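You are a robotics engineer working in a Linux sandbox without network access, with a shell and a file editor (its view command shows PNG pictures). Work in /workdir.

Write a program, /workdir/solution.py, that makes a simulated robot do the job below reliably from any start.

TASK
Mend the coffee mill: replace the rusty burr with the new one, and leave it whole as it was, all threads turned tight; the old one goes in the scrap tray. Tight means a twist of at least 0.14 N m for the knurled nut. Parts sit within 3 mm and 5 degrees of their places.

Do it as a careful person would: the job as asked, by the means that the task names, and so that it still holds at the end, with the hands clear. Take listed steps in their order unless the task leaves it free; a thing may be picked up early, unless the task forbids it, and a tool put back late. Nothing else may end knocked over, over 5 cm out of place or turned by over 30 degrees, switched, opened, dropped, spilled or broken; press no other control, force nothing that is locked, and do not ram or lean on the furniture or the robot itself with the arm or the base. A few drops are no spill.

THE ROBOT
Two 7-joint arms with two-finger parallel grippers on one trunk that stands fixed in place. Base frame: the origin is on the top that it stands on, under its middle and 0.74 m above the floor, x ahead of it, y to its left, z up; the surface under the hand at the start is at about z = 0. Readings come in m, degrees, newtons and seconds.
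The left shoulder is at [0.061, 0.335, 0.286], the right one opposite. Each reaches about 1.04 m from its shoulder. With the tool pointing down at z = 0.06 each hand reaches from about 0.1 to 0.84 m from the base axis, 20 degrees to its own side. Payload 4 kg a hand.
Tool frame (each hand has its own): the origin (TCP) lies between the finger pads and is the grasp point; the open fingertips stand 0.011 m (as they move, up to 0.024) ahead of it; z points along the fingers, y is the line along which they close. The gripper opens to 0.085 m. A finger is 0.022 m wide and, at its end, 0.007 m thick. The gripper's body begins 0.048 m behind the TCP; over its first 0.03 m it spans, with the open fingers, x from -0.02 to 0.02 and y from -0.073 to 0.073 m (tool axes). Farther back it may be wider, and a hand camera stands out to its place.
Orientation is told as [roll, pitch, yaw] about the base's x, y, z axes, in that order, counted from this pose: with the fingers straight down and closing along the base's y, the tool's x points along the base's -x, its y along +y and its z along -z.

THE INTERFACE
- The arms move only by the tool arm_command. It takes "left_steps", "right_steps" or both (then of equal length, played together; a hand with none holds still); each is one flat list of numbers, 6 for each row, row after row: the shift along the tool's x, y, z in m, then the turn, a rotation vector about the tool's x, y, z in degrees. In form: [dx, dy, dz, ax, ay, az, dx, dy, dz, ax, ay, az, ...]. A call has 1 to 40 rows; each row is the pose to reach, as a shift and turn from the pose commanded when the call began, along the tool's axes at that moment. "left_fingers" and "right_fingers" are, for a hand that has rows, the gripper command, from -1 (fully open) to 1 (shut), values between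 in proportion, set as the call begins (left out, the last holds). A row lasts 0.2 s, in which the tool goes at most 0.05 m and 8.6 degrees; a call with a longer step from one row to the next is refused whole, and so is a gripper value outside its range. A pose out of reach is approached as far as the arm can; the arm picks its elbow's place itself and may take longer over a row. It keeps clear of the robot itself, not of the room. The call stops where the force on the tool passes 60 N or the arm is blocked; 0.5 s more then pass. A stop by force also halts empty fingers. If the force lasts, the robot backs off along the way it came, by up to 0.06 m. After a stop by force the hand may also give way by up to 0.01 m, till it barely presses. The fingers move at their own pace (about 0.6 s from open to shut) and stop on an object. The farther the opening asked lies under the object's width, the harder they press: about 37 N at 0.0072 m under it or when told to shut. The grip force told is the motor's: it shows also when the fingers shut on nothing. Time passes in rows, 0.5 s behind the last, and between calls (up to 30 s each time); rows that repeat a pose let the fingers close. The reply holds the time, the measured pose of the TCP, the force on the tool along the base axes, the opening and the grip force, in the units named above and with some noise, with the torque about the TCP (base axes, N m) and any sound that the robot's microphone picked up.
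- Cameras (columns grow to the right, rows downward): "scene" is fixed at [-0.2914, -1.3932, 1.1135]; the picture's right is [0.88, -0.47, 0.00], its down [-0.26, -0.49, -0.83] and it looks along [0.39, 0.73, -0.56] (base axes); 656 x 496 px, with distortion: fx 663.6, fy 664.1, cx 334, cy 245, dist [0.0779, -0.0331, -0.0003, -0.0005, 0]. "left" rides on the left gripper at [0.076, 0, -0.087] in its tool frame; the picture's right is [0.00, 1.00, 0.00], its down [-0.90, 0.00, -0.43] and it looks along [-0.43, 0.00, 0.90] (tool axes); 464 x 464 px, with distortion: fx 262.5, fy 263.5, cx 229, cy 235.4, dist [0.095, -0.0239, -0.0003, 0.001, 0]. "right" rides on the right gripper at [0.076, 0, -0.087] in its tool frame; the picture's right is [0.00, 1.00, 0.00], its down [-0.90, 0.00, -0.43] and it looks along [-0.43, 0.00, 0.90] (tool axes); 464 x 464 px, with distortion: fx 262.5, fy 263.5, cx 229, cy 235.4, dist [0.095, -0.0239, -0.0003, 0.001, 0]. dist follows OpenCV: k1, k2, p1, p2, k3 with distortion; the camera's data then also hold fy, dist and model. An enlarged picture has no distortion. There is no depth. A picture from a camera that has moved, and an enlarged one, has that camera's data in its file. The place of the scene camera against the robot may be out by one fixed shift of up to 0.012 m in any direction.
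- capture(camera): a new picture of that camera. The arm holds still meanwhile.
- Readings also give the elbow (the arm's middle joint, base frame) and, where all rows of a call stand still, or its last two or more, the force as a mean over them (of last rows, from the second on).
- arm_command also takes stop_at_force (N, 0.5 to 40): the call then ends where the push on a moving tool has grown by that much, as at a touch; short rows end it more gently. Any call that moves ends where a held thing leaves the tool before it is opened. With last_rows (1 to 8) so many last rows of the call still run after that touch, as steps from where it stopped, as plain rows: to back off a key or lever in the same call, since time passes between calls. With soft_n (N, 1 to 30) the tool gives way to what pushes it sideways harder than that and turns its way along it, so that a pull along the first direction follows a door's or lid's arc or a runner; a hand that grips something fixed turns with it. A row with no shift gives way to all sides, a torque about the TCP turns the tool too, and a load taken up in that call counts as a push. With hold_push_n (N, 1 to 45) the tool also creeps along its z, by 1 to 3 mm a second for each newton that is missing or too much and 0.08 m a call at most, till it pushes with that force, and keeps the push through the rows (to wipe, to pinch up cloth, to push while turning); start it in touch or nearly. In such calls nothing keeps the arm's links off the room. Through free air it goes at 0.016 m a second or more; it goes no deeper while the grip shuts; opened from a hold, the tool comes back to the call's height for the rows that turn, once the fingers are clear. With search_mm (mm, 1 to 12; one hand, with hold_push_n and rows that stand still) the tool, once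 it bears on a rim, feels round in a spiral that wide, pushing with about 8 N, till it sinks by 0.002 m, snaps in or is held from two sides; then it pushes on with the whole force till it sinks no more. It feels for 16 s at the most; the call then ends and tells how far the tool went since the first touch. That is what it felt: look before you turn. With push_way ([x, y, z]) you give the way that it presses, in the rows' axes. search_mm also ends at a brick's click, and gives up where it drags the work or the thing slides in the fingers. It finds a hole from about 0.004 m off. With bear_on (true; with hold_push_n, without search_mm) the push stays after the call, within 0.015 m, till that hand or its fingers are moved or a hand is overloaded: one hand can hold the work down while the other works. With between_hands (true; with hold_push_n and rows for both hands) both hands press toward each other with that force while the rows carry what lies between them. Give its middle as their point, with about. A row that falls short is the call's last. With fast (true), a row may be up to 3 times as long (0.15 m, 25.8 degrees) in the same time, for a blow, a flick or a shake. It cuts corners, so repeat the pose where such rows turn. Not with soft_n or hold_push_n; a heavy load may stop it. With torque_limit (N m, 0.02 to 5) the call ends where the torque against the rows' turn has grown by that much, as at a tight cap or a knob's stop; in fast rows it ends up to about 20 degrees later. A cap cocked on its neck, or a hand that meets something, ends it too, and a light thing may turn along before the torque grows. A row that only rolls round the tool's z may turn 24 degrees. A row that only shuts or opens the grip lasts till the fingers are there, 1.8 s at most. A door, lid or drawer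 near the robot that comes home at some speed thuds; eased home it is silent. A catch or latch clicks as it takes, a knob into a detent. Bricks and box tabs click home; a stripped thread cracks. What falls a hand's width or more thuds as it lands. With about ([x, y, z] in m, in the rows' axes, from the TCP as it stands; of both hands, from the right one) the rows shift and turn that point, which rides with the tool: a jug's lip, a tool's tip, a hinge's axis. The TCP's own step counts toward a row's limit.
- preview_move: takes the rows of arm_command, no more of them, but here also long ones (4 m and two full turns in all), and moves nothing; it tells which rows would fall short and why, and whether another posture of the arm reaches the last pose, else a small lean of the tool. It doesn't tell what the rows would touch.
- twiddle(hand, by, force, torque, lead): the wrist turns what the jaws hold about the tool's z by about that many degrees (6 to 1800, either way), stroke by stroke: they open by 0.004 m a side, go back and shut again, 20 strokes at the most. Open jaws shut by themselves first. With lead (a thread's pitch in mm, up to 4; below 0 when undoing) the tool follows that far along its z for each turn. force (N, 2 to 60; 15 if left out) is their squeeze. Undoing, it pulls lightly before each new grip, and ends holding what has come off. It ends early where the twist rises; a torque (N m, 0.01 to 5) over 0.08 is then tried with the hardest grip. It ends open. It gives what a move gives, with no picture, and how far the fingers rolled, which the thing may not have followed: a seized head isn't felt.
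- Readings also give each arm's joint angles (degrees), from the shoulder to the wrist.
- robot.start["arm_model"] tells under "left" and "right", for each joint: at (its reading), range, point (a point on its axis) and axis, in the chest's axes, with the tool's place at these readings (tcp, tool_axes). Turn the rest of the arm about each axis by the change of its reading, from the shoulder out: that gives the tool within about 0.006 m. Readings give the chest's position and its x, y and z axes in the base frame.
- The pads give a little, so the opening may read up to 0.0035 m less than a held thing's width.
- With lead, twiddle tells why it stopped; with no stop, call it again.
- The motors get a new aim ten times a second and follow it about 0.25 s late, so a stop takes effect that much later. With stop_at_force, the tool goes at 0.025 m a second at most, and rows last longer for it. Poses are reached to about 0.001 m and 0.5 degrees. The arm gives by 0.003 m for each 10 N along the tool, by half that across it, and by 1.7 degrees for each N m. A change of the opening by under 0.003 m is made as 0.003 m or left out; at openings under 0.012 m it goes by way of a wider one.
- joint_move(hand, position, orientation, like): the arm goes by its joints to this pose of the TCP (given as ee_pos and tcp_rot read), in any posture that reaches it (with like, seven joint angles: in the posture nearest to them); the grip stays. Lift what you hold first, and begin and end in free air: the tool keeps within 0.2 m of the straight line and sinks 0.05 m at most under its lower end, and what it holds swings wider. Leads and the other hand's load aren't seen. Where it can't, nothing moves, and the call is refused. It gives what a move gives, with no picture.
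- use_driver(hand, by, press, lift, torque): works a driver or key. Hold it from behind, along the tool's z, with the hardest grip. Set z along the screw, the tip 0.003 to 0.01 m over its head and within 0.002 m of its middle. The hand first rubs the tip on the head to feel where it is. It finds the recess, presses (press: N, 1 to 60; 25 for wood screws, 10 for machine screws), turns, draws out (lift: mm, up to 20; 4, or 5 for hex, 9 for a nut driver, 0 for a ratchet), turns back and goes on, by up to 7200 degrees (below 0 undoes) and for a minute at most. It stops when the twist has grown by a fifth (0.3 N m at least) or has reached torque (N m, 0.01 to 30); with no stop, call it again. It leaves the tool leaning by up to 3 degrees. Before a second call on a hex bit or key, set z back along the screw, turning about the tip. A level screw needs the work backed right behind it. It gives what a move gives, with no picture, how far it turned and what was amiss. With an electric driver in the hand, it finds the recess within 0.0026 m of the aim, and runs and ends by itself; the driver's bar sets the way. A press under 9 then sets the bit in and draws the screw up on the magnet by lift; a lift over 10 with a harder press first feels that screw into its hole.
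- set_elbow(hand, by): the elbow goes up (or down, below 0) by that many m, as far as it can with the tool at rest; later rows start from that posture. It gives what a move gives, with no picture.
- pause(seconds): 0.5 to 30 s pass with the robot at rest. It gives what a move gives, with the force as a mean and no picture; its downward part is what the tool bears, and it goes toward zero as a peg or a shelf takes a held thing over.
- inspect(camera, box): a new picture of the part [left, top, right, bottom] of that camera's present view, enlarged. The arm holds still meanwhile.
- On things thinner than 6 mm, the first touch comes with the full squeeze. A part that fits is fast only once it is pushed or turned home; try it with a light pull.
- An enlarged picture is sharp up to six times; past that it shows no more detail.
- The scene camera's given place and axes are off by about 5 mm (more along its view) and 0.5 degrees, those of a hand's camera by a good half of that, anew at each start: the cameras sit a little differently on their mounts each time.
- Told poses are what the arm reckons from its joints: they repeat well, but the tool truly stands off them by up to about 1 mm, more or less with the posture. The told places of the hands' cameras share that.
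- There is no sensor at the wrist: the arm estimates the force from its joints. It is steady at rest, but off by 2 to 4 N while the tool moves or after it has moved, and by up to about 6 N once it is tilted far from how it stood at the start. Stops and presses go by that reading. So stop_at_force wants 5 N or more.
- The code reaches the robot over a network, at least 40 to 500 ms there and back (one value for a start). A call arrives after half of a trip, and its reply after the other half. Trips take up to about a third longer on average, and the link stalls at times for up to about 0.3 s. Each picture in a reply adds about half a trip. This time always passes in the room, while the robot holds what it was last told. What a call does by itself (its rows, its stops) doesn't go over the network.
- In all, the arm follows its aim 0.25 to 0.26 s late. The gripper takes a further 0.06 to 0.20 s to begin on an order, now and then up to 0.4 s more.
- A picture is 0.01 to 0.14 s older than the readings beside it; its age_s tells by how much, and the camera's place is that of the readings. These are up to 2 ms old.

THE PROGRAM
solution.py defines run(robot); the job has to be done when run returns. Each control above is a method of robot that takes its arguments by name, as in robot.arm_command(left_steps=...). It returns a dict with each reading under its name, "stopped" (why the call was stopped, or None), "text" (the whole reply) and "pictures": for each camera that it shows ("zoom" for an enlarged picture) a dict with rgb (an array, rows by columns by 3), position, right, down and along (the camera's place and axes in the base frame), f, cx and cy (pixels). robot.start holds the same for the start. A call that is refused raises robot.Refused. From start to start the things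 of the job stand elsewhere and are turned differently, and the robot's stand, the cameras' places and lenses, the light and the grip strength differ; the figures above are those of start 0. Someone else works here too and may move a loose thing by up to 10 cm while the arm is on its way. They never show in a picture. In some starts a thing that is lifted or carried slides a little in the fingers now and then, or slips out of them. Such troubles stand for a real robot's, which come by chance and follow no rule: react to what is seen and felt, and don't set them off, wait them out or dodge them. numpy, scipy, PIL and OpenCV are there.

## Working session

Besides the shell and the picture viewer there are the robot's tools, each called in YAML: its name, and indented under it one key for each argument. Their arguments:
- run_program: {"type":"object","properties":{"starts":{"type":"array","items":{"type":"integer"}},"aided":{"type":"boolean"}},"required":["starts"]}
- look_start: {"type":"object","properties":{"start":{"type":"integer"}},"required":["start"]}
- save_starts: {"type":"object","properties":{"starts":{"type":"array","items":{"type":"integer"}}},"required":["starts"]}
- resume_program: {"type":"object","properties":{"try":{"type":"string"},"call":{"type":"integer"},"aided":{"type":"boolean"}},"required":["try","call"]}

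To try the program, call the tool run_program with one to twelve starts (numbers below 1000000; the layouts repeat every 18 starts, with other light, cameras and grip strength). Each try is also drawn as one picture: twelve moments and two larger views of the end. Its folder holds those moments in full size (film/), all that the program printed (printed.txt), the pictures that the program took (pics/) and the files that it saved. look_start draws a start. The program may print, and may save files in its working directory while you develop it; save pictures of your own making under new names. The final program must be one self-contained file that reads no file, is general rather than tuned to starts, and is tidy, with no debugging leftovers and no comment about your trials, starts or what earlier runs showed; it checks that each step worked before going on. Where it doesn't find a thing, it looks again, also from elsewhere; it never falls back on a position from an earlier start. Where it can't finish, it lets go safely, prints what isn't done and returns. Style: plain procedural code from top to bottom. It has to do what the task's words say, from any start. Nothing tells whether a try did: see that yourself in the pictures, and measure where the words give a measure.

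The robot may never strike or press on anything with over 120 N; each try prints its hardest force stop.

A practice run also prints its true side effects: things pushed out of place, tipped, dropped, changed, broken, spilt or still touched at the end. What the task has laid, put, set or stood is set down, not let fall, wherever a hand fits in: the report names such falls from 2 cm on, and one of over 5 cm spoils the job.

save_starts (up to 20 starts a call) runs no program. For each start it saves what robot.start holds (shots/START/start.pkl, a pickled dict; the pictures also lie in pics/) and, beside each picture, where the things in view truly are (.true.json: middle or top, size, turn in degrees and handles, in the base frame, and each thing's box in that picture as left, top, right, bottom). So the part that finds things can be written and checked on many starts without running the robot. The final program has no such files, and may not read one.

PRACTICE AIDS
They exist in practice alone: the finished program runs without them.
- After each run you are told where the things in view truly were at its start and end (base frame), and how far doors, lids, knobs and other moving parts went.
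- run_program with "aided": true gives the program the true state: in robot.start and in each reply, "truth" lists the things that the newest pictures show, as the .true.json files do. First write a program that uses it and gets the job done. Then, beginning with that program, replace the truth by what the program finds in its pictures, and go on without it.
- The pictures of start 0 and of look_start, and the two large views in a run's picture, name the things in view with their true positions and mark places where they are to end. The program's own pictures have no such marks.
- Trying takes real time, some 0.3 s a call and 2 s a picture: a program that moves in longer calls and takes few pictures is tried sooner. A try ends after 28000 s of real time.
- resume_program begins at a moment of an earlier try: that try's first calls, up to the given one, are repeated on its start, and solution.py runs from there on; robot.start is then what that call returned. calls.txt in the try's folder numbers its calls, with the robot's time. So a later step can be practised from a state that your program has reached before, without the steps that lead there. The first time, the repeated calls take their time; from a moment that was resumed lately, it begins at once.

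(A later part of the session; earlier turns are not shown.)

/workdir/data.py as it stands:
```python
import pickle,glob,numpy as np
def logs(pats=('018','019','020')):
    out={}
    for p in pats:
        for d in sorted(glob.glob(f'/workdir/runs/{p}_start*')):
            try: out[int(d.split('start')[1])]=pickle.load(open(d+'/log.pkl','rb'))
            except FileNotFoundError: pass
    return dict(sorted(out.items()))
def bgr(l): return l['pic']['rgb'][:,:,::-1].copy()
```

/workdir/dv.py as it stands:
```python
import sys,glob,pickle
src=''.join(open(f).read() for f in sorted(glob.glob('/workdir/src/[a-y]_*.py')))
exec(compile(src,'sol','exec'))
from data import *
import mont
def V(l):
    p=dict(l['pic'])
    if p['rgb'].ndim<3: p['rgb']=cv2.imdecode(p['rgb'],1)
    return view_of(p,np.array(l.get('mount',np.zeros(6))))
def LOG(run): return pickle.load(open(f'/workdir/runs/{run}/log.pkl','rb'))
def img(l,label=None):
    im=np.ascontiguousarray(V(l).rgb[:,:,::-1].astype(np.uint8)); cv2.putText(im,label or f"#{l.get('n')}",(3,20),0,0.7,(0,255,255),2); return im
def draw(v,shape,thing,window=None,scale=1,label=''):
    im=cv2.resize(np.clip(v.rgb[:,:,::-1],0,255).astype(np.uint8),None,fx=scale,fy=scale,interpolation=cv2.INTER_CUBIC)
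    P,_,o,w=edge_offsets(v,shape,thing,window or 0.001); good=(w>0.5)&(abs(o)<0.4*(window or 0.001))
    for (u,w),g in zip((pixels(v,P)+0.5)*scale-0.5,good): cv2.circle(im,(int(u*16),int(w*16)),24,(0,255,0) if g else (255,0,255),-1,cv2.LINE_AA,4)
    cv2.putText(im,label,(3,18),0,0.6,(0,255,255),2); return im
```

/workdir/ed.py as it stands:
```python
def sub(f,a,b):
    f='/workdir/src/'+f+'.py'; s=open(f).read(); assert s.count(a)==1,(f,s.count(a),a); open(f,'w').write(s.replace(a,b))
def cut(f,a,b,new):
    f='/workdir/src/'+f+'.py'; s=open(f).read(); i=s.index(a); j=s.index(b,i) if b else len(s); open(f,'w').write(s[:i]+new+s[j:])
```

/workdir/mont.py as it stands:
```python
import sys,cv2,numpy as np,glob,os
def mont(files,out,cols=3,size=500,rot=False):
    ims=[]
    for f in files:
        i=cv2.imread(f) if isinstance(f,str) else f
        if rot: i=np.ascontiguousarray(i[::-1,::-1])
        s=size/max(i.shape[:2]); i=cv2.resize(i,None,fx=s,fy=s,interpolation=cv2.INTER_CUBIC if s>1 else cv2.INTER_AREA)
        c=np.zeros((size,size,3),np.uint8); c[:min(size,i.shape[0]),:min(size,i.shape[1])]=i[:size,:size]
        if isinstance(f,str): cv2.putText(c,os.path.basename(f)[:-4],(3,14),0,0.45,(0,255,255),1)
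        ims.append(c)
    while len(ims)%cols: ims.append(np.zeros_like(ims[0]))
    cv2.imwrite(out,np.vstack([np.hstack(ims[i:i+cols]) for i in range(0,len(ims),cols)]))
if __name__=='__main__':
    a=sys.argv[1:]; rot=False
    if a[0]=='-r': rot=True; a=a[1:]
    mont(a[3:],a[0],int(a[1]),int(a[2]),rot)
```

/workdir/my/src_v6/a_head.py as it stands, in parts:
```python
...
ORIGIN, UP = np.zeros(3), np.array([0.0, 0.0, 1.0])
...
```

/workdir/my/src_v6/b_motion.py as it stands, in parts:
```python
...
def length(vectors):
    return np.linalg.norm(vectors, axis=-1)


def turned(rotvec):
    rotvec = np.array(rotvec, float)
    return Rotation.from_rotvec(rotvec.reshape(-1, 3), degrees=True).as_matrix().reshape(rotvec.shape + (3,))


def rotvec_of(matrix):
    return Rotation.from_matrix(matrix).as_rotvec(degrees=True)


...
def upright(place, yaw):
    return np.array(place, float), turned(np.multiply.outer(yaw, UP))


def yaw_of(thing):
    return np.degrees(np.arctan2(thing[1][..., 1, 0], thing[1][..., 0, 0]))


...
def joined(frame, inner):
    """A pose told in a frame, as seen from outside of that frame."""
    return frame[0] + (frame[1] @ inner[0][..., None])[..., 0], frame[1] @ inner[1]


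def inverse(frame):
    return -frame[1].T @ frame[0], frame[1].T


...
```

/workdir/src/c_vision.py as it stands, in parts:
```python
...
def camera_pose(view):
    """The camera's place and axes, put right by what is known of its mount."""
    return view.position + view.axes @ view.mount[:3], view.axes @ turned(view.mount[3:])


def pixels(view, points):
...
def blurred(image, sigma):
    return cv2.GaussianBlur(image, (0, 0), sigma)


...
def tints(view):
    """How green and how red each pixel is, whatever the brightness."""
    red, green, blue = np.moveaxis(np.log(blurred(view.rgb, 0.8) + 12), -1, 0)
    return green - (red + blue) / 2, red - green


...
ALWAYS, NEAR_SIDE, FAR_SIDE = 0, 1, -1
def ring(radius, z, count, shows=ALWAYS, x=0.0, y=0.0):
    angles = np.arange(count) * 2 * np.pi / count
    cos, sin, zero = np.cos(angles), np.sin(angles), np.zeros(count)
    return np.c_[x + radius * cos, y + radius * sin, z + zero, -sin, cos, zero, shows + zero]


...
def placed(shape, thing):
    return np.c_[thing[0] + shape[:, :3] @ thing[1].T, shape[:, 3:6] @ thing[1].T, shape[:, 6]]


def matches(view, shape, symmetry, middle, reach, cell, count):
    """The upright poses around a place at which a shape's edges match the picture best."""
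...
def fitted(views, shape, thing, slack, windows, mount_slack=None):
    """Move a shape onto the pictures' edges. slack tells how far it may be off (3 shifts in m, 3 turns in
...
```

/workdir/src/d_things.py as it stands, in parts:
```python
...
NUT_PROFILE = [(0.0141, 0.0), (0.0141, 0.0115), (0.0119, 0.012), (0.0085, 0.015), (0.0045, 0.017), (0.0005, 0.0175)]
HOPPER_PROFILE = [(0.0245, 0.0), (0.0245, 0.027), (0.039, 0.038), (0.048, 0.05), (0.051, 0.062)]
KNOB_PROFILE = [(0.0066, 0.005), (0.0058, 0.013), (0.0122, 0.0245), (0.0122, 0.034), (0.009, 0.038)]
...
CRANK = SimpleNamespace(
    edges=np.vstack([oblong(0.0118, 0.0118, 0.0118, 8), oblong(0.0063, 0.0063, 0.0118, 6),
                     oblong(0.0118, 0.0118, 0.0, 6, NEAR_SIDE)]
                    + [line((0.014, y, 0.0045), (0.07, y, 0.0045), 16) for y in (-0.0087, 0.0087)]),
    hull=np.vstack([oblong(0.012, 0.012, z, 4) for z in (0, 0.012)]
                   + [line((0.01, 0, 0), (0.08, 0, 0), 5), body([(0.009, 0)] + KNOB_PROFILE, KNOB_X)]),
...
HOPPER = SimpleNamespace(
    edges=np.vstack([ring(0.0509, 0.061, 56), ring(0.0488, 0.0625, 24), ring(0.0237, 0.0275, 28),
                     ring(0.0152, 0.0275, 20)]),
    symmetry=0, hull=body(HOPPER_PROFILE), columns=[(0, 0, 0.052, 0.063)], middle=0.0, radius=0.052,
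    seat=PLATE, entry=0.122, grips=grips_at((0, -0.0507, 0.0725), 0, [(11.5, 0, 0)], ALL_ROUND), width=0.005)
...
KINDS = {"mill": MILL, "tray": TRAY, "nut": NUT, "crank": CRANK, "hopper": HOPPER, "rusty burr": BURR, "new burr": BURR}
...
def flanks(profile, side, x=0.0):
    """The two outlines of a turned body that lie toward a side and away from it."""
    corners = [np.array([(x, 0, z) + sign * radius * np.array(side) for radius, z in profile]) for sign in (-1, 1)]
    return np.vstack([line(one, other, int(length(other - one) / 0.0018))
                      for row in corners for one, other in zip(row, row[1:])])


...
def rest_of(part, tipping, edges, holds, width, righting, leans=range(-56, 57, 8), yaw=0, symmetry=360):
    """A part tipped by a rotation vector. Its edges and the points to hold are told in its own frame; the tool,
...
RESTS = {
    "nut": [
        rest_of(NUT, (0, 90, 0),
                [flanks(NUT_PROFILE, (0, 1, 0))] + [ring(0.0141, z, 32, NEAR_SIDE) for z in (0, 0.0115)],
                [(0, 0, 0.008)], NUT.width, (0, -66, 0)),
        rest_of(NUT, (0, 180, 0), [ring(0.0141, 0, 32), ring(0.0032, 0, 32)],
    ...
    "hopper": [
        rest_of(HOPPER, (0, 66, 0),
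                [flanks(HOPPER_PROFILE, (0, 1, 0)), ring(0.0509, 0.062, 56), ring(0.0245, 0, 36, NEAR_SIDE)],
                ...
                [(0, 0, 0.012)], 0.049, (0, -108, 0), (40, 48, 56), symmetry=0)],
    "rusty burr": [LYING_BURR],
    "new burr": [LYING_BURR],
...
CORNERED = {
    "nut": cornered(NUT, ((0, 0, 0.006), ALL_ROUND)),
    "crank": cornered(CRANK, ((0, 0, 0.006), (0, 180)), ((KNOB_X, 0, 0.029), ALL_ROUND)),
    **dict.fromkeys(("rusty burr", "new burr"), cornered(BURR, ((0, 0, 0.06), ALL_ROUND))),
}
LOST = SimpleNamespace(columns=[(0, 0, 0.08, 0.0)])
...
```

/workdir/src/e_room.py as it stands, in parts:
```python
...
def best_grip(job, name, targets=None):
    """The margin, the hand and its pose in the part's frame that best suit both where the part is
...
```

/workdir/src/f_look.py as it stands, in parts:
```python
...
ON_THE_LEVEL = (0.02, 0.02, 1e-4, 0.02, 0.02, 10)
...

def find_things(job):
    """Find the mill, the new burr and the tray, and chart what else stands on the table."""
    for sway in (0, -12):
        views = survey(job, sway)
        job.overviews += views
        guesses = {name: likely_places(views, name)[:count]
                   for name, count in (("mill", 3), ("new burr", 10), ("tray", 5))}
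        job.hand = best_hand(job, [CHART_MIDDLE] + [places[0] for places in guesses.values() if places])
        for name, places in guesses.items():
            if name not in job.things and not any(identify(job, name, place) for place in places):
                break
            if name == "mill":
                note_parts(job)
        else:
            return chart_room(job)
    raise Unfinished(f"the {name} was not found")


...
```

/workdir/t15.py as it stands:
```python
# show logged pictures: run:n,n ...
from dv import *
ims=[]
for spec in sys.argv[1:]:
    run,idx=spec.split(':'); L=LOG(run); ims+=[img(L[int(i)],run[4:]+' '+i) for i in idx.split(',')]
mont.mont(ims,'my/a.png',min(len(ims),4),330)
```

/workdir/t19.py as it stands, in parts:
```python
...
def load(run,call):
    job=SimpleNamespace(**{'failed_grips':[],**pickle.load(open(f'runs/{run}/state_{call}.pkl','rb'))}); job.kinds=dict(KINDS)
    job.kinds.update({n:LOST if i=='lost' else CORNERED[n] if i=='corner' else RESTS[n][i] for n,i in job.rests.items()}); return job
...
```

View /workdir/my/a.png

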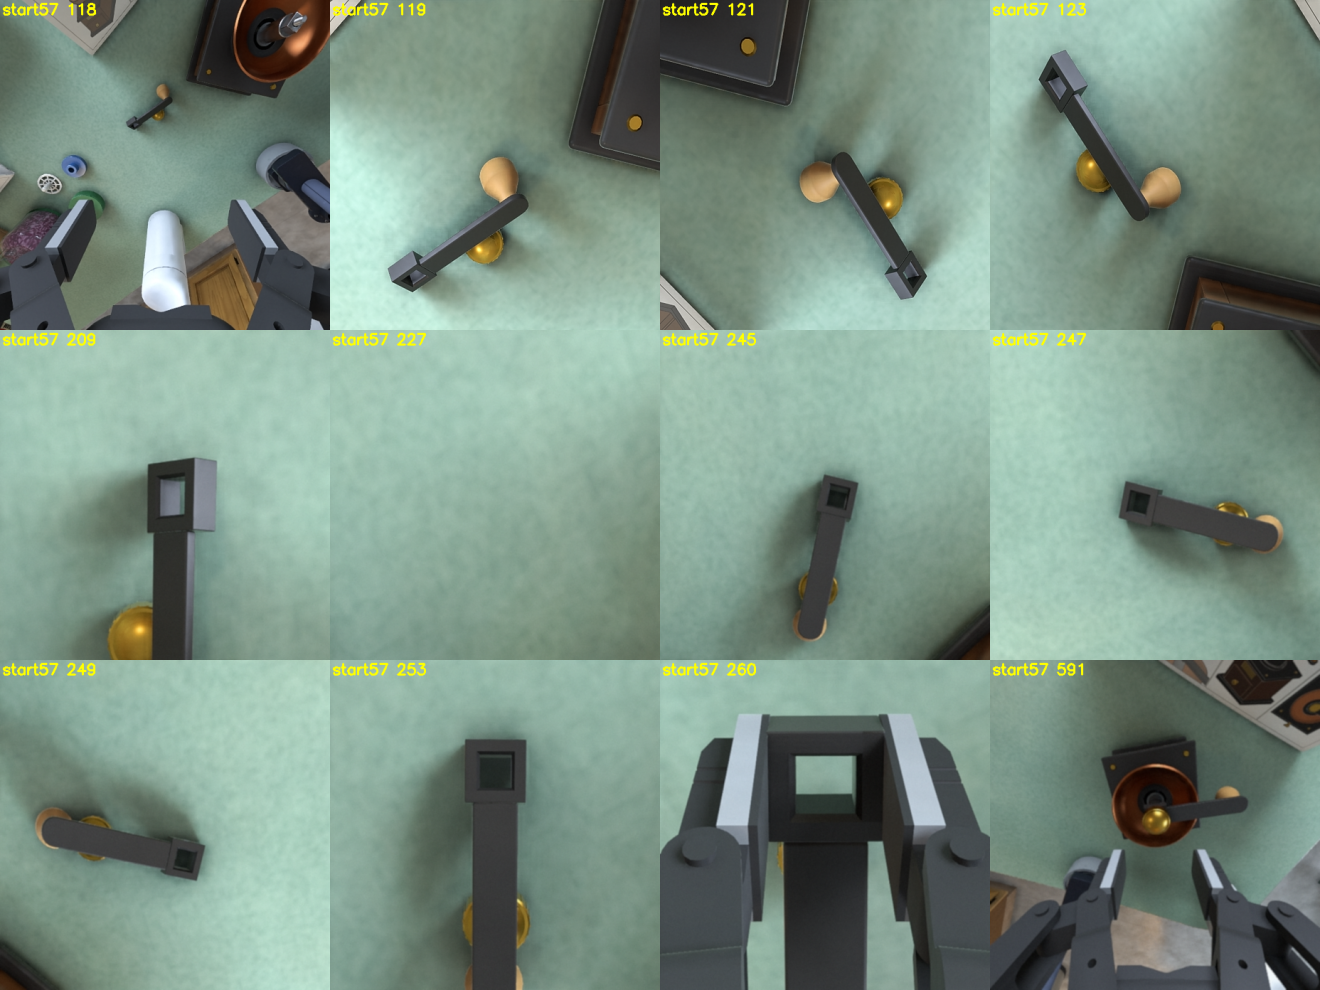

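```bash
cd /workdir && grep -v 'best_of\|\. travel' runs/051_start59/trace.txt | sed -n '/STATE.*put_back.*hopper/,$p' | awk '/#[0-9]/{printf "%s ", $1; next}{print}' | sed 's/  */ /g' | cut -c1-230 | head -40
```

```text
STATE 206 ('put_back', ('hopper',))
> put_back [hopper]
 > grasp [hopper [[[0.627, 0.467, 0.113]] arr]]
#72 #73 . closer_look [left hopper P(711.1,279.9,0.0 y-140.2 t0.0)] -> [P(711.7,278.9,0.0 y-140.2 t0.0) 0.8236] 
#74 . closer_look [left hopper P(711.7,278.9,0.0 y-140.2 t0.0)] -> [P(711.1,279.6,0.0 y-140.2 t0.0) 0.7350] 
 . lower [T(660.4,279.8,72.5 y-90 l11.5)] -> -0.0015 t=366.1 l T(659.8,279.8,71.0 y-90 l11.4) F[-0.3, 0.0, 1.5] o0.0231 g0.1 el0.58 
 < grasp -> None t=367.2 l T(659.3,279.9,71.0 y-90 l11.3) F[-0.7, 0.2, 1.2] o0.0048 g35.6 el0.58 
 Traceback (most recent call last):
 File "solution.py", line 1721, in g
 try: r=f(*a,**k)
 ~^^^^^^^^
 File "solution.py", line 1586, in put_back
 lift(job)
 ~~~~^^^^^
 File "solution.py", line 1180, in lift
 rise(job, clear_height(place), step=0.01)
 ~~~~^^^^^^^^^^^^^^^^^^^^^^^^^^^^^^^^^^^^^
 File "solution.py", line 1106, in rise
 return move(job, job.hand, *raised(pose(job, job.hand), height), step=step, **options)
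 File "solution.py", line 217, in move
 return play(job, hand, [start] * wait + path + path[-1:] * rest, **options)
 File "solution.py", line 1754, in play
 r=_play(job,hand,path,gap,**o)
 File "solution.py", line 210, in play
 return outcome(job)
 File "solution.py", line 196, in outcome
 raise Lost(name)
<run_path>.Lost: hopper

 ! put_back Lost('hopper')
SLIP hopper P(710.4,279.7,40.0 y-140.4 t0.2) t=368.8 l T(659.7,279.8,112.5 y-90 l11.5) F[0.2, 1.0, 2.8] o0.0 g29.0 el0.60 stopped in row 4 (left hand): the held thing left the tool; the commanded pose is now the measured one
STATE 219 ('find_again', ('hopper',))
#75 #76 #77 #78 #79 #80 best_rest [0.71, 0.28, 0.0] -> 0.0000 None
#81 . newly_covered [hopper ] -> [[0.654, 0.271, 0.0]] t=403.0 l T(640.1,425.8,341.4 y-77 l0.5) F[-1.0, 0.4, 0.5] o0.0848 g0.2 el0.61 
#82 #83 #84 #85 #86 #87 best_rest [0.654, 0.271, 0.0] -> 0.0000 None
#88 . newly_covered [hopper ] -> [[0.651, 0.29, 0.0]] t=434.4 l T(631.8,149.6,480.0 y162 l35.0) F[-1.1, 1.3, -1.1] o0.0848 g0.0 el0.69 
#89 . newly_covered [hopper ] -> [[0.634, 0.322, 0.0]] t=437.9 l T(760.2,475.2,342.3 y-168 l18.0) F[-0.4, 1.4, -1.0] o0.0848 g0.1 el0.57 
#90 #91 #92 #93 #94 #95 best_rest [0.634, 0.322, 0.0] -> 0.0000 None
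#96 . newly_covered [hopper ] -> [[0.651, 0.274, 0.0]] t=465.9 l T(586.7,459.8,340.8 y-167 l0.9) F[0.4, 0.1, 0.0] o0.0848 g0.0 el0.64 
#97 . newly_covered [hopper ] -> [[0.689, 0.284, 0.0]] t=469.2 l T(559.2,567.8,480.9 y-155 l30.3) F[-0.5, 1.0, -1.5] o0.0848 g0.1 el0.70 
```

```bash
cd /workdir && python t15.py 051_start59:72,75,76,78,80,83,85,87
```

```text
(no output)
```

View /workdir/my/a.png

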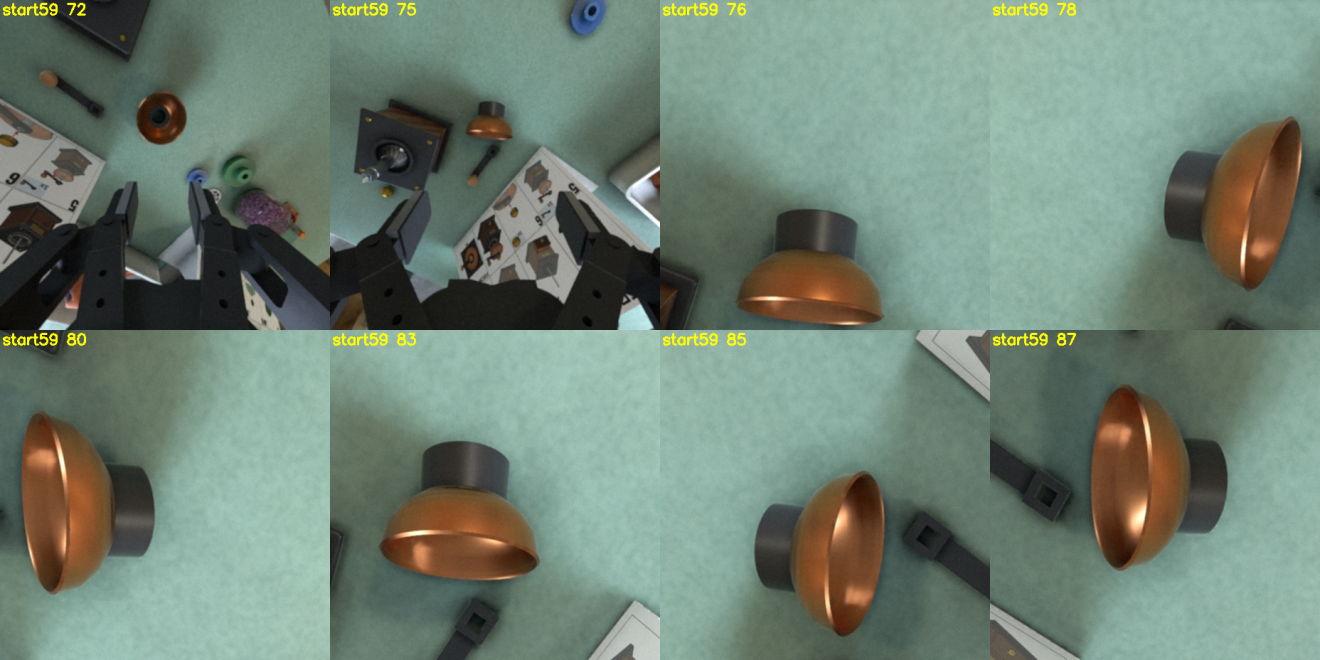

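```bash
cd /workdir && cat dv.py t21.py; grep -h "search hopper" runs/*/printed.txt | cut -c1-120
```

```text
import sys,glob,pickle
src=''.join(open(f).read() for f in sorted(glob.glob('/workdir/src/[a-y]_*.py')))
exec(compile(src,'sol','exec'))
from data import *
import mont
def V(l):
    p=dict(l['pic'])
    if p['rgb'].ndim<3: p['rgb']=cv2.imdecode(p['rgb'],1)
    return view_of(p,np.array(l.get('mount',np.zeros(6))))
def LOG(run): return pickle.load(open(f'/workdir/runs/{run}/log.pkl','rb'))
def img(l,label=None):
    im=np.ascontiguousarray(V(l).rgb[:,:,::-1].astype(np.uint8)); cv2.putText(im,label or f"#{l.get('n')}",(3,20),0,0.7,(0,255,255),2); return im
def draw(v,shape,thing,window=None,scale=1,label=''):
    im=cv2.resize(np.clip(v.rgb[:,:,::-1],0,255).astype(np.uint8),None,fx=scale,fy=scale,interpolation=cv2.INTER_CUBIC)
    P,_,o,w=edge_offsets(v,shape,thing,window or 0.001); good=(w>0.5)&(abs(o)<0.4*(window or 0.001))
    for (u,w),g in zip((pixels(v,P)+0.5)*scale-0.5,good): cv2.circle(im,(int(u*16),int(w*16)),24,(0,255,0) if g else (255,0,255),-1,cv2.LINE_AA,4)
    cv2.putText(im,label,(3,18),0,0.6,(0,255,255),2); return im
from dv import *
import os,re
TN={'mill':'coffee mill','nut':'knurled nut','crank':'mill crank','hopper':'copper hopper','rusty burr':'rusty burr','new burr':'new burr','tray':'handmill scrap'}
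def cases():
  np.random.seed(1)
  for d in sorted(glob.glob('runs/0[345]*')):
    run=os.path.basename(d)
    if run<'035' or not os.path.exists(d+'/log.pkl'): continue
    L=None; T=open(d+'/trace.txt').read().split('\n'); name=None
    for i,line in enumerate(T):
        m=re.search(r"STATE \d+ \('find_again', \('(.*?)'|SLIP (.*?) P",line)
        if m: name=m.group(1) or m.group(2)
        m=re.search(r'best_rest \[(.*?)\] -> (\S+)',line)
        if not m or not name: continue
        k=3 if run>='043' else 2
        ns=[int(x) for x in re.findall(r'#(\d+) inspect','\n'.join(T[max(i-3*k,0):i]))][-k:]
        if len(ns)<2: continue
        L=L or LOG(run); place=np.array(eval(m.group(1))); t=L[ns[0]]['truth'].get(TN[name])
        there=t and apart(np.array(t['centre']),place)<0.05
        if not there and np.random.rand()<0.6: continue
        vs=[V(L[n]) for n in ns]
        for v in vs: v.rgb=v.rgb*np.float32(np.clip(100/(np.percentile(v.rgb,70)+1),1,2.5))
        yield run,ns,name,t['tilt'] if there else None,place,vs
def shares(name,views,place):
    out=[]
    for kind in [KINDS[name]]+RESTS[name]:
        best=0
        for start in [s for v in views for s in matches(v,kind.edges,kind.symmetry,place,0.04+kind.middle,0.0015,2)]:
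            best=max(best,np.mean(sorted(fitted([v],kind.edges,start,ON_THE_LEVEL,(0.003,0.0015,0.001))[1] for v in views)[-2:]))
        out.append(f"{best:.2f}")
    return ' '.join(out)
if __name__=='__main__':
  R=[]
  for run,ns,name,tilt,place,vs in cases(): R.append((name,-1 if tilt is None else tilt,run,ns[0],shares(name,vs,place)))
  for r in sorted(R): print(*r)
  search hopper upright P(504.8,-300.5,112.8 y-0.0 t0.0)  | true 504,-300 z[0.113, 0.176] y97.0 t0
  search hopper upright P(161.7,119.7,0.0 y-150.3 t0.0)  | true 161,119 z[0.0, 0.063] y-161.0 t0
  search hopper upright P(253.6,173.9,0.0 y-138.0 t0.0)  | true 255,175 z[0.0, 0.063] y-148.0 t0
  search hopper upright P(183.9,-75.8,112.4 y-144.0 t0.0)  | true 183,-76 z[0.113, 0.176] y-145.0 t0
  search hopper upright [228 -67 112]  | true 227,-67 z[0.113, 0.176] y-88.0 t0
  search hopper up [288 162   0]  | true 289,162 z[0.0, 0.063] y-11.0 t0
  search hopper up [232 -47 113]  | true 232,-46 z[0.113, 0.176] y-133.0 t0
  search hopper up [229 129   0]  | true 229,129 z[0.0, 0.063] y-25.0 t0
  search hopper up [632 507 113]  | true 631,506 z[0.113, 0.176] y96.0 t0
  search hopper up [310   1 112] 
  search hopper lost [710 280   0] 
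```

```bash
cd /workdir && cat > t23.py <<'E'
from dv import *
L=LOG('051_start59'); vs=[V(L[n]) for n in (83,85,87)]
k=RESTS['hopper'][0]; place=np.array([0.654,0.271,0])
best=None
for v in vs:
    for s in matches(v,k.edges,k.symmetry,place,0.04,0.0015,2):
        f=[fitted([w],k.edges,s,ON_THE_LEVEL,(0.003,0.0015,0.001)) for w in vs]
        print(np.round(s[0]*1e3),round(yaw_of(s)),[round(x[1],2) for x in f])
        m=np.mean([x[1] for x in f])
        if best is None or m>best[0]: best=m,s
th,sh=fitted(vs,k.edges,best[1],(0.02,0.02,0.01,10,10,10),(0.006,0.003,0.0015,0.001))
print(np.round(th[0]*1e3,1),np.round(rotvec_of(upright(ORIGIN,yaw_of(th))[1].T@th[1]),1),sh)
mont.mont([draw(v,k.edges,best[1]) for v in vs]+[draw(v,k.edges,th) for v in vs],'my/a.png',3,440)
E
python t23.py
```

```text
[658. 292.   0.] 170 [np.float32(0.36), np.float32(0.38), np.float32(0.4)]
[624. 294.   0.] -10 [np.float32(0.2), np.float32(0.22), np.float32(0.22)]
[658. 292.   0.] 170 [np.float32(0.36), np.float32(0.38), np.float32(0.4)]
[626. 289.   0.] 120 [np.float32(0.13), np.float32(0.25), np.float32(0.18)]
[658. 291.   0.] 168 [np.float32(0.34), np.float32(0.36), np.float32(0.4)]
[621. 294.   0.] -6 [np.float32(0.16), np.float32(0.2), np.float32(0.18)]
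[658.5 292.1   6.4] [-1.9  1.4  0. ] 0.3293867
```

View /workdir/my/a.png

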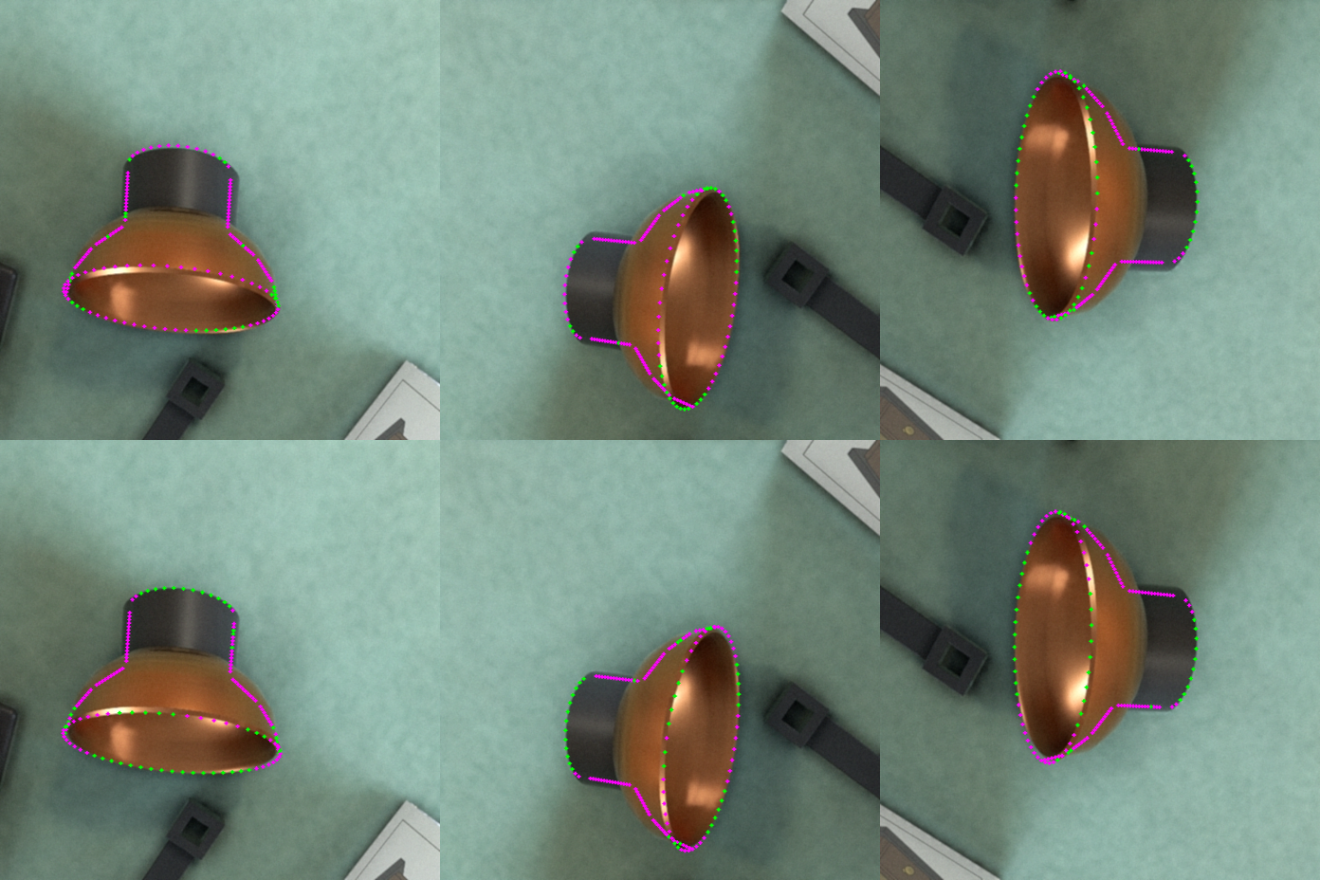

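```bash
cd /workdir && cat > t24.py <<'E'
from dv import *
from scipy.optimize import least_squares
L=LOG('051_start59'); vs=[V(L[n]) for n in (83,85,87,78,80)]
ZS=np.array([0.024,0.030,0.037,0.045,0.053,0.0615])
C=[]
for v in vs:
    g,r=tints(v); m=(g<0.55*np.median(g)).astype(np.uint8)
    lab,n=ndimage.label(m); c=pixels(v,np.array([[0.66,0.29,0.04]]))[0].astype(int)
    m=ndimage.binary_fill_holes(lab==lab[c[1],c[0]]).astype(np.uint8)
    cs=max(cv2.findContours(m,cv2.RETR_EXTERNAL,cv2.CHAIN_APPROX_NONE)[0],key=len)[::6,0].astype(float)
    C.append(cs[(cs>3).all(1)&(cs<len(m)-4).all(1)])
def frame(p):
    R=turned((0,0,p[2]))@turned((0,p[3],0)); return np.array([p[0],p[1],p[4]]),R
def res(p):
    out=[]
    parts=[np.vstack([ring(p[5],z,72) for z in (0,0.027)]),np.vstack([ring(r,z,72) for r,z in zip(p[6:],ZS)])]
    for v,c in zip(vs,C):
        d=[]
        for P in parts:
            H=spatial.ConvexHull(pixels(v,placed(P,frame(p))[:,:3])).equations
            d.append((c@H[:,:2].T+H[:,2]).max(1))
        out.append(np.min(d,0))
    return np.concatenate(out)
p0=np.array([0.688,0.287,170,66,0.025,0.027,0.024,0.034,0.041,0.046,0.049,0.051])
r=least_squares(res,p0,x_scale=[1e-3,1e-3,1,1,1e-3]+[1e-3]*7,loss='soft_l1')
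print(np.round(r.x,4),np.median(abs(r.fun)), 'low collar',r.x[4]-r.x[5]*np.sin(np.radians(r.x[3])),'low bowl',min(r.x[4]+z*np.cos(np.radians(r.x[3]))-q*np.sin(np.radians(r.x[3])) for q,z in zip(r.x[6:],ZS)))
print(vs[0].focal/0.4/1000,'px/mm')
E
python t24.py
```

```text
[6.902000e-01 2.855000e-01 1.701944e+02 7.132700e+01 4.590000e-02
 8.000000e-03 1.000000e-04 2.240000e-02 2.960000e-02 3.490000e-02
 4.670000e-02 4.620000e-02] 3.5682575349556487 low collar 0.03834438090103671 low bowl 0.018673360118704734
[2.02325 2.02325] px/mm
```

```bash
cd /workdir && cat >> t24.py <<'E'
ims=[]
for v,c in zip(vs,C):
    im=np.ascontiguousarray(v.rgb[:,:,::-1].astype(np.uint8))
    for q in c: cv2.circle(im,tuple(q.astype(int)),1,(255,0,255),-1)
    ims.append(im)
mont.mont(ims[:3],'my/a.png',3,400)
E
sed -i 's/m=(g<0.55\*np.median(g)).astype(np.uint8)/m=cv2.morphologyEx(((r>np.median(r)+0.33)|(g<0.25*np.median(g))).astype(np.uint8),cv2.MORPH_OPEN,np.ones((5,5)))/' t24.py; python t24.py
```

```text
[6.909000e-01 2.849000e-01 1.692192e+02 6.363410e+01 2.310000e-02
 1.290000e-02 1.870000e-02 1.170000e-02 3.580000e-02 4.230000e-02
 4.470000e-02 4.940000e-02] 1.6017407997231103 low collar 0.011508898662295005 low bowl 0.0051456128291042305
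[2.02325 2.02325] px/mm
```

View /workdir/my/a.png

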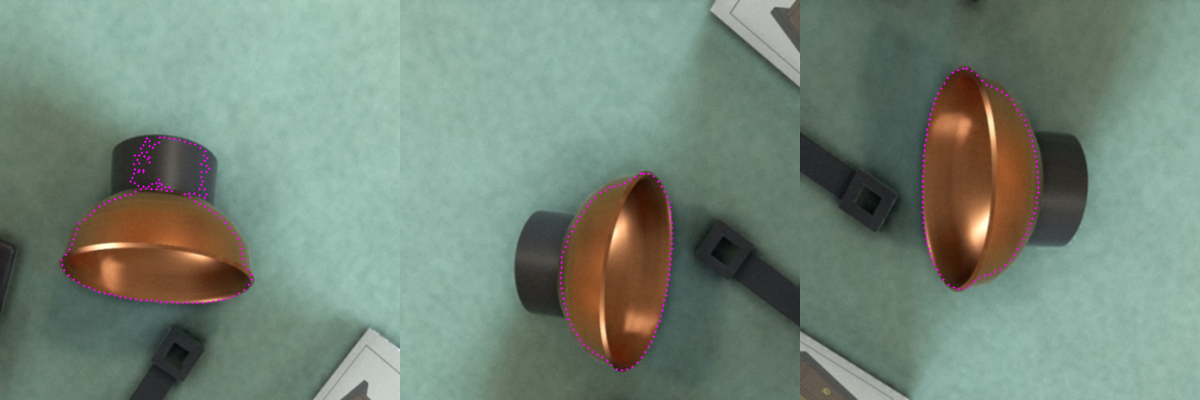

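```bash
cd /workdir && python - <<'E'
s=open('t24.py').read()
s=s.replace("((r>np.median(r)+0.33)|(g<0.25*np.median(g)))","((r>np.median(r)+0.25)|(g<0.25*np.median(g))|(v.rgb[...,1]<0.52*np.median(v.rgb[...,1])))")
open('t24.py','w').write(s)
E
python t24.py
```

```text
[6.896000e-01 2.872000e-01 1.707729e+02 6.223980e+01 2.200000e-02
 2.500000e-02 7.100000e-03 3.070000e-02 3.850000e-02 4.460000e-02
 4.700000e-02 4.960000e-02] 1.9208094000826463 low collar -0.00014175313578614762 low bowl 0.0034481522088670308
[2.02325 2.02325] px/mm
```

View /workdir/my/a.png

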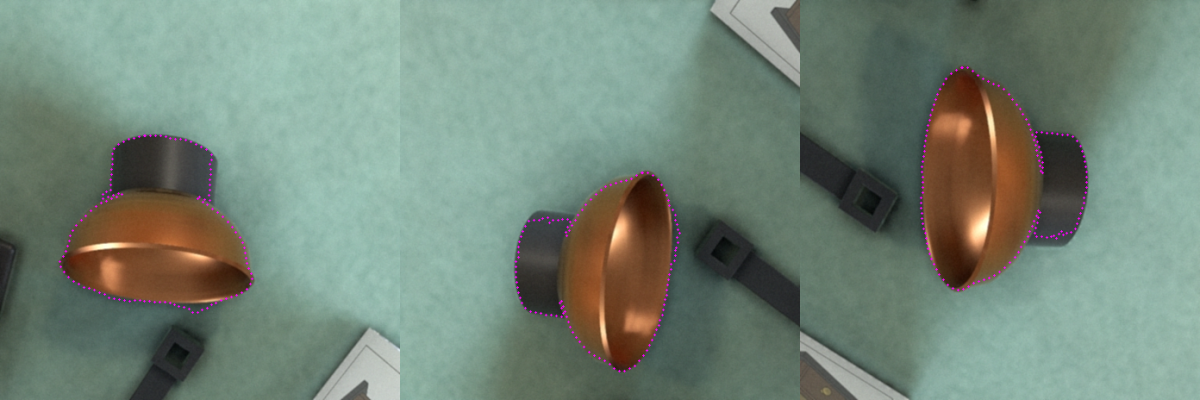

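```bash
cd /workdir && cat > t24.py <<'E'
from dv import *
from scipy.optimize import minimize
L=LOG('051_start59'); vs=[V(L[n]) for n in (83,85,87,78,80)]
ZS=np.array([0.036,0.042,0.048,0.054,0.059])
def grads(s): return [np.gradient(blurred(np.log(v.rgb+15),s),axis=(0,1)) for v in vs]
def frame(p): return np.array([p[0],p[1],p[4]]),turned((0,0,p[2]))@turned((0,p[3],0))
def outline(p,v):
    f=frame(p); c=joined(inverse(f),camera_pose(v))[0]; rows=[]
    prof=[((p[5],0.003),(p[5],0.016))]+[((a,y),(b,z)) for a,y,b,z in zip(p[8:],ZS,p[9:],ZS[1:])]
    for (r0,z0),(r1,z1) in prof:
        for t in np.linspace(0,1,8 if r0==r1 else 4):
            r,z=r0+t*(r1-r0),z0+t*(z1-z0); nr,nz=z1-z0,r0-r1
            q=(nr*r-nz*(c[2]-z))/(nr*np.hypot(c[0],c[1]))
            for s in (-1,1):
                a=np.arctan2(c[1],c[0])+s*np.arccos(np.clip(q,-1,1)); e=np.array([np.cos(a),np.sin(a),0])
                w=(r1-r0)*e+(z1-z0)*UP; rows.append(np.r_[r*e+z*UP,w/length(w),0])
    foot=ring(p[5],0,48); foot=foot[foot[:,0]<-0.005]
    rim=ring(p[6],p[7],56); rim=rim[rim[:,0]>-0.01]
    return placed(np.vstack([rows,foot,rim]),f)
def cost(p,G):
    s=0
    for v,(gy,gx) in zip(vs,G):
        e=outline(p,v); a=pixels(v,e[:,:3]); t=pixels(v,e[:,:3]+1e-4*e[:,3:6])-a; t/=length(t)[:,None]+1e-9
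        f=lambda g:np.stack([ndimage.map_coordinates(g[...,k],a.T[::-1],order=1) for k in range(3)],-1)
        s+=np.sqrt(length(f(gx)*t[:,1:]-f(gy)*t[:,:1])).mean()
    return -s
p=np.array([0.6885,0.287,170,65,0.0245,0.027,0.0509,0.0615,0.039,0.0435,0.047,0.049,0.050]); sc=np.array([1e-3,1e-3,1,1]+[1e-3]*9)
for s in (2.5,1.2):
    G=grads(s); r=minimize(lambda x:cost(p+x*sc,G),np.zeros(len(p)),method='L-BFGS-B',bounds=[(-4,4)]*len(p),options=dict(eps=0.05,maxiter=25)); p=p+r.x*sc
    print(np.round(p/sc,1),r.fun)
print('low collar',p[4]-p[5]*np.sin(np.radians(p[3])),'low bowl',[round(1e3*(p[4]+z*np.cos(np.radians(p[3]))-q*np.sin(np.radians(p[3]))),1) for q,z in zip([*p[8:],p[6]],[*ZS,p[7]])])
ims=[]
for v in vs[:3]:
    im=cv2.resize(v.rgb[:,:,::-1].astype(np.uint8),None,fx=2,fy=2)
    for q in pixels(v,outline(p,v)[:,:3]): cv2.circle(im,tuple((2*q+1).astype(int)),2,(255,0,255),-1)
    c=(2*pixels(v,np.array([0.66,0.29,0.04]))).astype(int); ims.append(im[max(c[1]-300,0):c[1]+300,max(c[0]-300,0):c[0]+300])
mont.mont(ims,'my/a.png',3,430)
E
python t24.py
```

```text
[689.3 285.8 169.6  64.9  25.8  27.1  49.5  59.9  39.6  43.6  47.   47.4
  48.6] -1.690677769944573
[689.4 285.7 169.8  65.4  26.2  27.1  49.1  60.4  39.9  44.   47.1  47.7
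  49.7] -2.0194628368076324
low collar 0.0014908747332876837 low bowl [np.float64(4.9), np.float64(3.6), np.float64(3.3), np.float64(5.2), np.float64(5.6), np.float64(6.7)]
```

View /workdir/my/a.png

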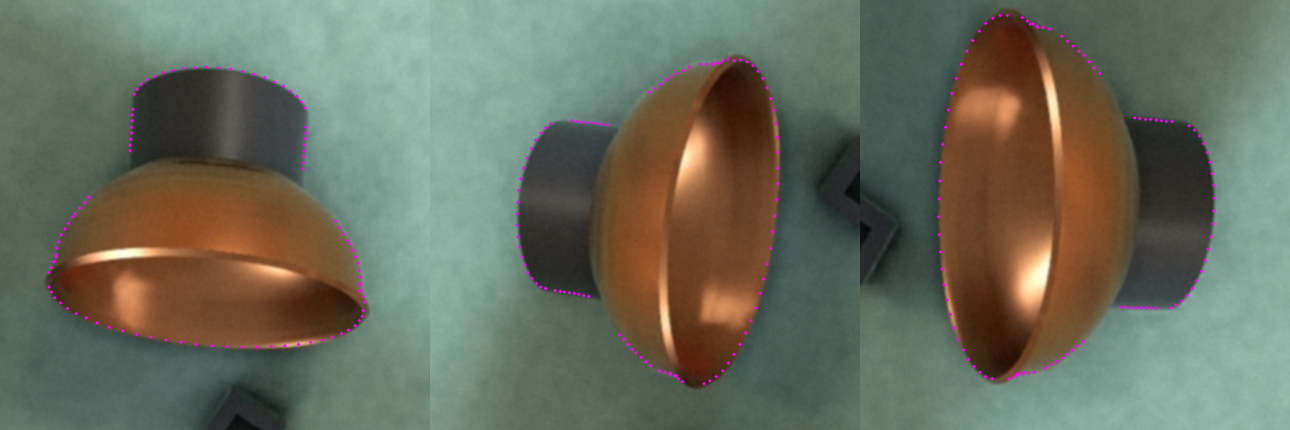

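```bash
cd /workdir && python - <<'E'
from ed import *
sub('d_things','HOPPER_PROFILE = [(0.0245, 0.0), (0.0245, 0.027), (0.039, 0.038), (0.048, 0.05), (0.051, 0.062)]','HOPPER_PROFILE = [(0.027, 0.0), (0.027, 0.018), (0.027, 0.026), (0.041, 0.036), (0.0475, 0.048), (0.051, 0.062)]')
cut('d_things','        rest_of(HOPPER, (0, 66, 0),','    "rusty burr": [LYING','''        rest_of(HOPPER, (0, 65.5, 0),
                [flanks(part, (0, 1, 0)) for part in (HOPPER_PROFILE[:2], HOPPER_PROFILE[3:5])]
                + [ring(0.0505, 0.0612, 56), ring(0.027, 0, 48, NEAR_SIDE)],
                [(0, 0, 0.011)], 0.054, (0, -48, 0), (-12, -6, 0)),
        rest_of(HOPPER, (0, 180, 0), [ring(0.0509, 0.06, 48), ring(0.027, 0, 32), ring(0.015, 0, 24)],
                [(0, 0, 0.012)], 0.054, (0, -108, 0), (40, 48, 56), symmetry=0)],
''')
E
sed -i 's/^mont.mont.*/mont.mont([draw(v,k.edges,fitted([v],k.edges,best[1],ON_THE_LEVEL,(0.003,0.0015,0.001))[0]) for v in vs],"my\/a.png",3,440)/' t23.py; python t23.py
```

```text
[657. 292.   0.] 170 [np.float32(0.52), np.float32(0.61), np.float32(0.52)]
[626. 294.   0.] -12 [np.float32(0.26), np.float32(0.19), np.float32(0.22)]
[657. 292.   0.] 170 [np.float32(0.52), np.float32(0.61), np.float32(0.52)]
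[621. 295.   0.] -9 [np.float32(0.2), np.float32(0.17), np.float32(0.25)]
[657. 292.   0.] 170 [np.float32(0.52), np.float32(0.61), np.float32(0.52)]
[621. 298.   0.] -9 [np.float32(0.19), np.float32(0.24), np.float32(0.27)]
[657.9 292.2   3.1] [-1.3  1.6  0. ] 0.5515268
```

View /workdir/my/a.png

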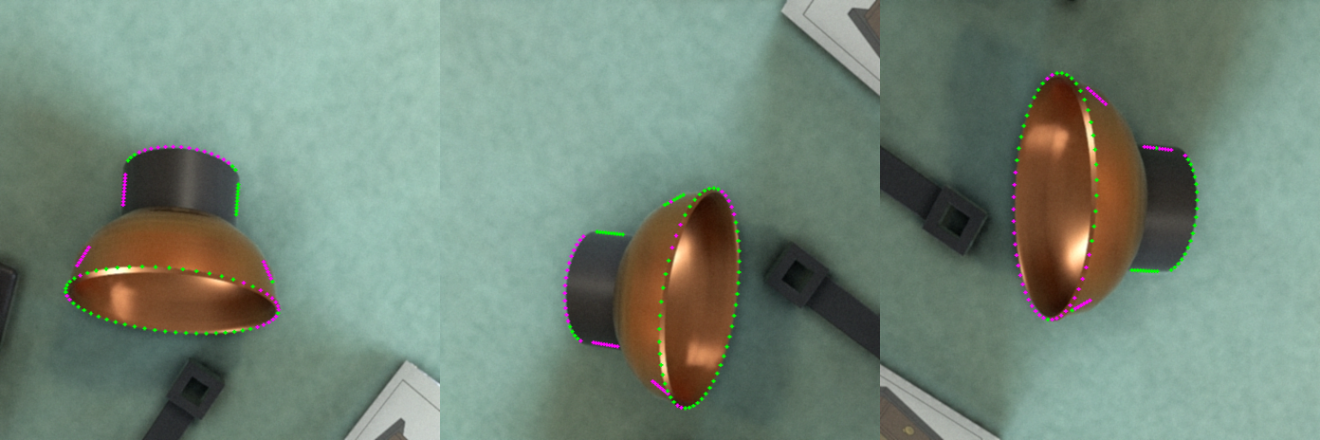

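```bash
cd /workdir && cat > t25.py <<'E'
from dv import *
import itertools
L=LOG('051_start59'); vs=[V(L[n]) for n in (83,85,87,78,80)]
R=[]
for tilt,rz,rr,cr in itertools.product((64,65.5,67),(0.060,0.061,0.062),(0.0505,0.051),(0.0272,)):
    k=rest_of(HOPPER,(0,tilt,0),[flanks([(cr,0),(cr,0.018)],(0,1,0)),ring(rr,rz,56),ring(cr,0,48,NEAR_SIDE)],[(0,0,0.011)],0.054,(0,-48,0),(0,))
    s=[fitted([w],k.edges,upright((0.657,0.292,0),170),ON_THE_LEVEL,(0.003,0.0015,0.001))[1] for w in vs]
    R.append((round(float(np.mean(s)),3),tilt,rz,rr,cr,np.round(s,2)))
for r in sorted(R,key=lambda r:-r[0])[:6]: print(*r)
E
python t25.py
```

```text
0.757 65.5 0.06 0.0505 0.0272 [0.81 0.75 0.73 0.77 0.73]
0.711 65.5 0.06 0.051 0.0272 [0.75 0.69 0.62 0.8  0.69]
0.655 65.5 0.061 0.051 0.0272 [0.72 0.62 0.66 0.62 0.65]
0.65 65.5 0.061 0.0505 0.0272 [0.69 0.6  0.62 0.67 0.66]
0.625 67 0.062 0.0505 0.0272 [0.67 0.62 0.56 0.63 0.64]
0.592 67 0.062 0.051 0.0272 [0.65 0.56 0.51 0.62 0.62]
```

```bash
cd /workdir && python - <<'E'
from ed import *
cut('d_things','        rest_of(HOPPER, (0, 65.5, 0),','        rest_of(HOPPER, (0, 180','''        rest_of(HOPPER, (0, 65.5, 0),
                [flanks(HOPPER_PROFILE[:2], (0, 1, 0)), ring(0.0505, 0.06, 56), ring(0.0272, 0, 48, NEAR_SIDE)],
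                [(0, 0, 0.011)], 0.054, (0, -48, 0), (-12, -6, 0)),
''')
sub('d_things','[(0.027, 0.0), (0.027, 0.018), (0.027, 0.026), (0.041, 0.036), (0.0475, 0.048), (0.051, 0.062)]','[(0.0272, 0.0), (0.0272, 0.018), (0.04, 0.036), (0.047, 0.048), (0.051, 0.062)]')
sub('d_things','ring(0.027, 0, 32), ring(0.015','ring(0.0272, 0, 32), ring(0.015')
E
cat t19.py | head -20; cat > t26.py <<'E'
from dv import *
def J(run,n):
    job=SimpleNamespace(**{'done':set(),'failed_grips':[],**pickle.load(open(f'runs/{run}/state_{n}.pkl','rb'))},kinds=dict(KINDS))
    job.kinds.update({n:LOST if i=='lost' else CORNERED[n] if i=='corner' else RESTS[n][i] for n,i in job.rests.items()}); return job
if __name__=='__main__':
    job=J('051_start57',296); job.kinds['crank']=RESTS['crank'][1]; job.things['crank']=upright((0.3133,0.1249,0),-104.5)
    print(job.things['nut'][0],best_grip(job,'crank')[:2])
    job=J('051_start57',551); L=LOG('051_start57'); vs=[V(L[n]) for n in (245,247,249)]
    for kind in [CRANK]+RESTS['crank']:
        fs=[(np.round([fitted([w],kind.edges,s,ON_THE_LEVEL,(0.003,0.0015,0.001))[1] for w in vs],2),s) for v in vs for s in matches(v,kind.edges,360,np.array([0.188,0.125,0]),0.04+kind.middle,0.0015,2)]
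        f=max(fs,key=lambda f:f[0].sum()); print(f[0],f[1][0],yaw_of(f[1]))
    job.kinds['crank']=kind; job.things['crank']=f[1]; print(job.things['nut'][0],best_grip(job,'crank')[:2])
E
python t26.py
```

```text
# margins of the planned grips in logged states
from dv import *
import os,re
def load(run,call):
    job=SimpleNamespace(**{'failed_grips':[],**pickle.load(open(f'runs/{run}/state_{call}.pkl','rb'))}); job.kinds=dict(KINDS)
    job.kinds.update({n:LOST if i=='lost' else CORNERED[n] if i=='corner' else RESTS[n][i] for n,i in job.rests.items()}); return job
if __name__=='__main__':
  for d in sorted(glob.glob('runs/04[02]*')):
    run=os.path.basename(d); out=[]
    for call,step,name in re.findall(r"STATE (\d+) \('(\w+)', \((?:'(.*?)',)?\)\)",open(d+'/trace.txt').read()):
        if step in('find_things','find_again','check_mill','turn_over'): continue
        job=load(run,call); name=name or {'scrap_rusty_burr':'rusty burr','put_back_nut':'nut'}[step]
        T=None if step=='take_off' else tray_places(job) if name=='rusty burr' else turns_of(seat_of(job,name),{'new burr':90,'nut':0}.get(name,360))
        out.append(f"{name[:3]}{best_grip(job,name,T)[0]*1e3:.0f}")
    print(run,' '.join(out))
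[0.29062725 0.11946425 0.        ] (np.float64(-0.002390139715738765), 'left')
[0.68 0.64 0.59] [0.2    0.1355 0.    ] -118.57330301151296
[0.23 0.22 0.21] [0.161  0.0845 0.    ] -115.5381338997346
[0.25 0.28 0.3 ] [0.1805 0.116  0.    ] 62.22665682552209
[0.63 0.71 0.79] [0.1775 0.095  0.    ] 61.608972547625946
[0.17076671 0.07898414 0.        ] (np.float64(0.003753421048402738), 'right')
```

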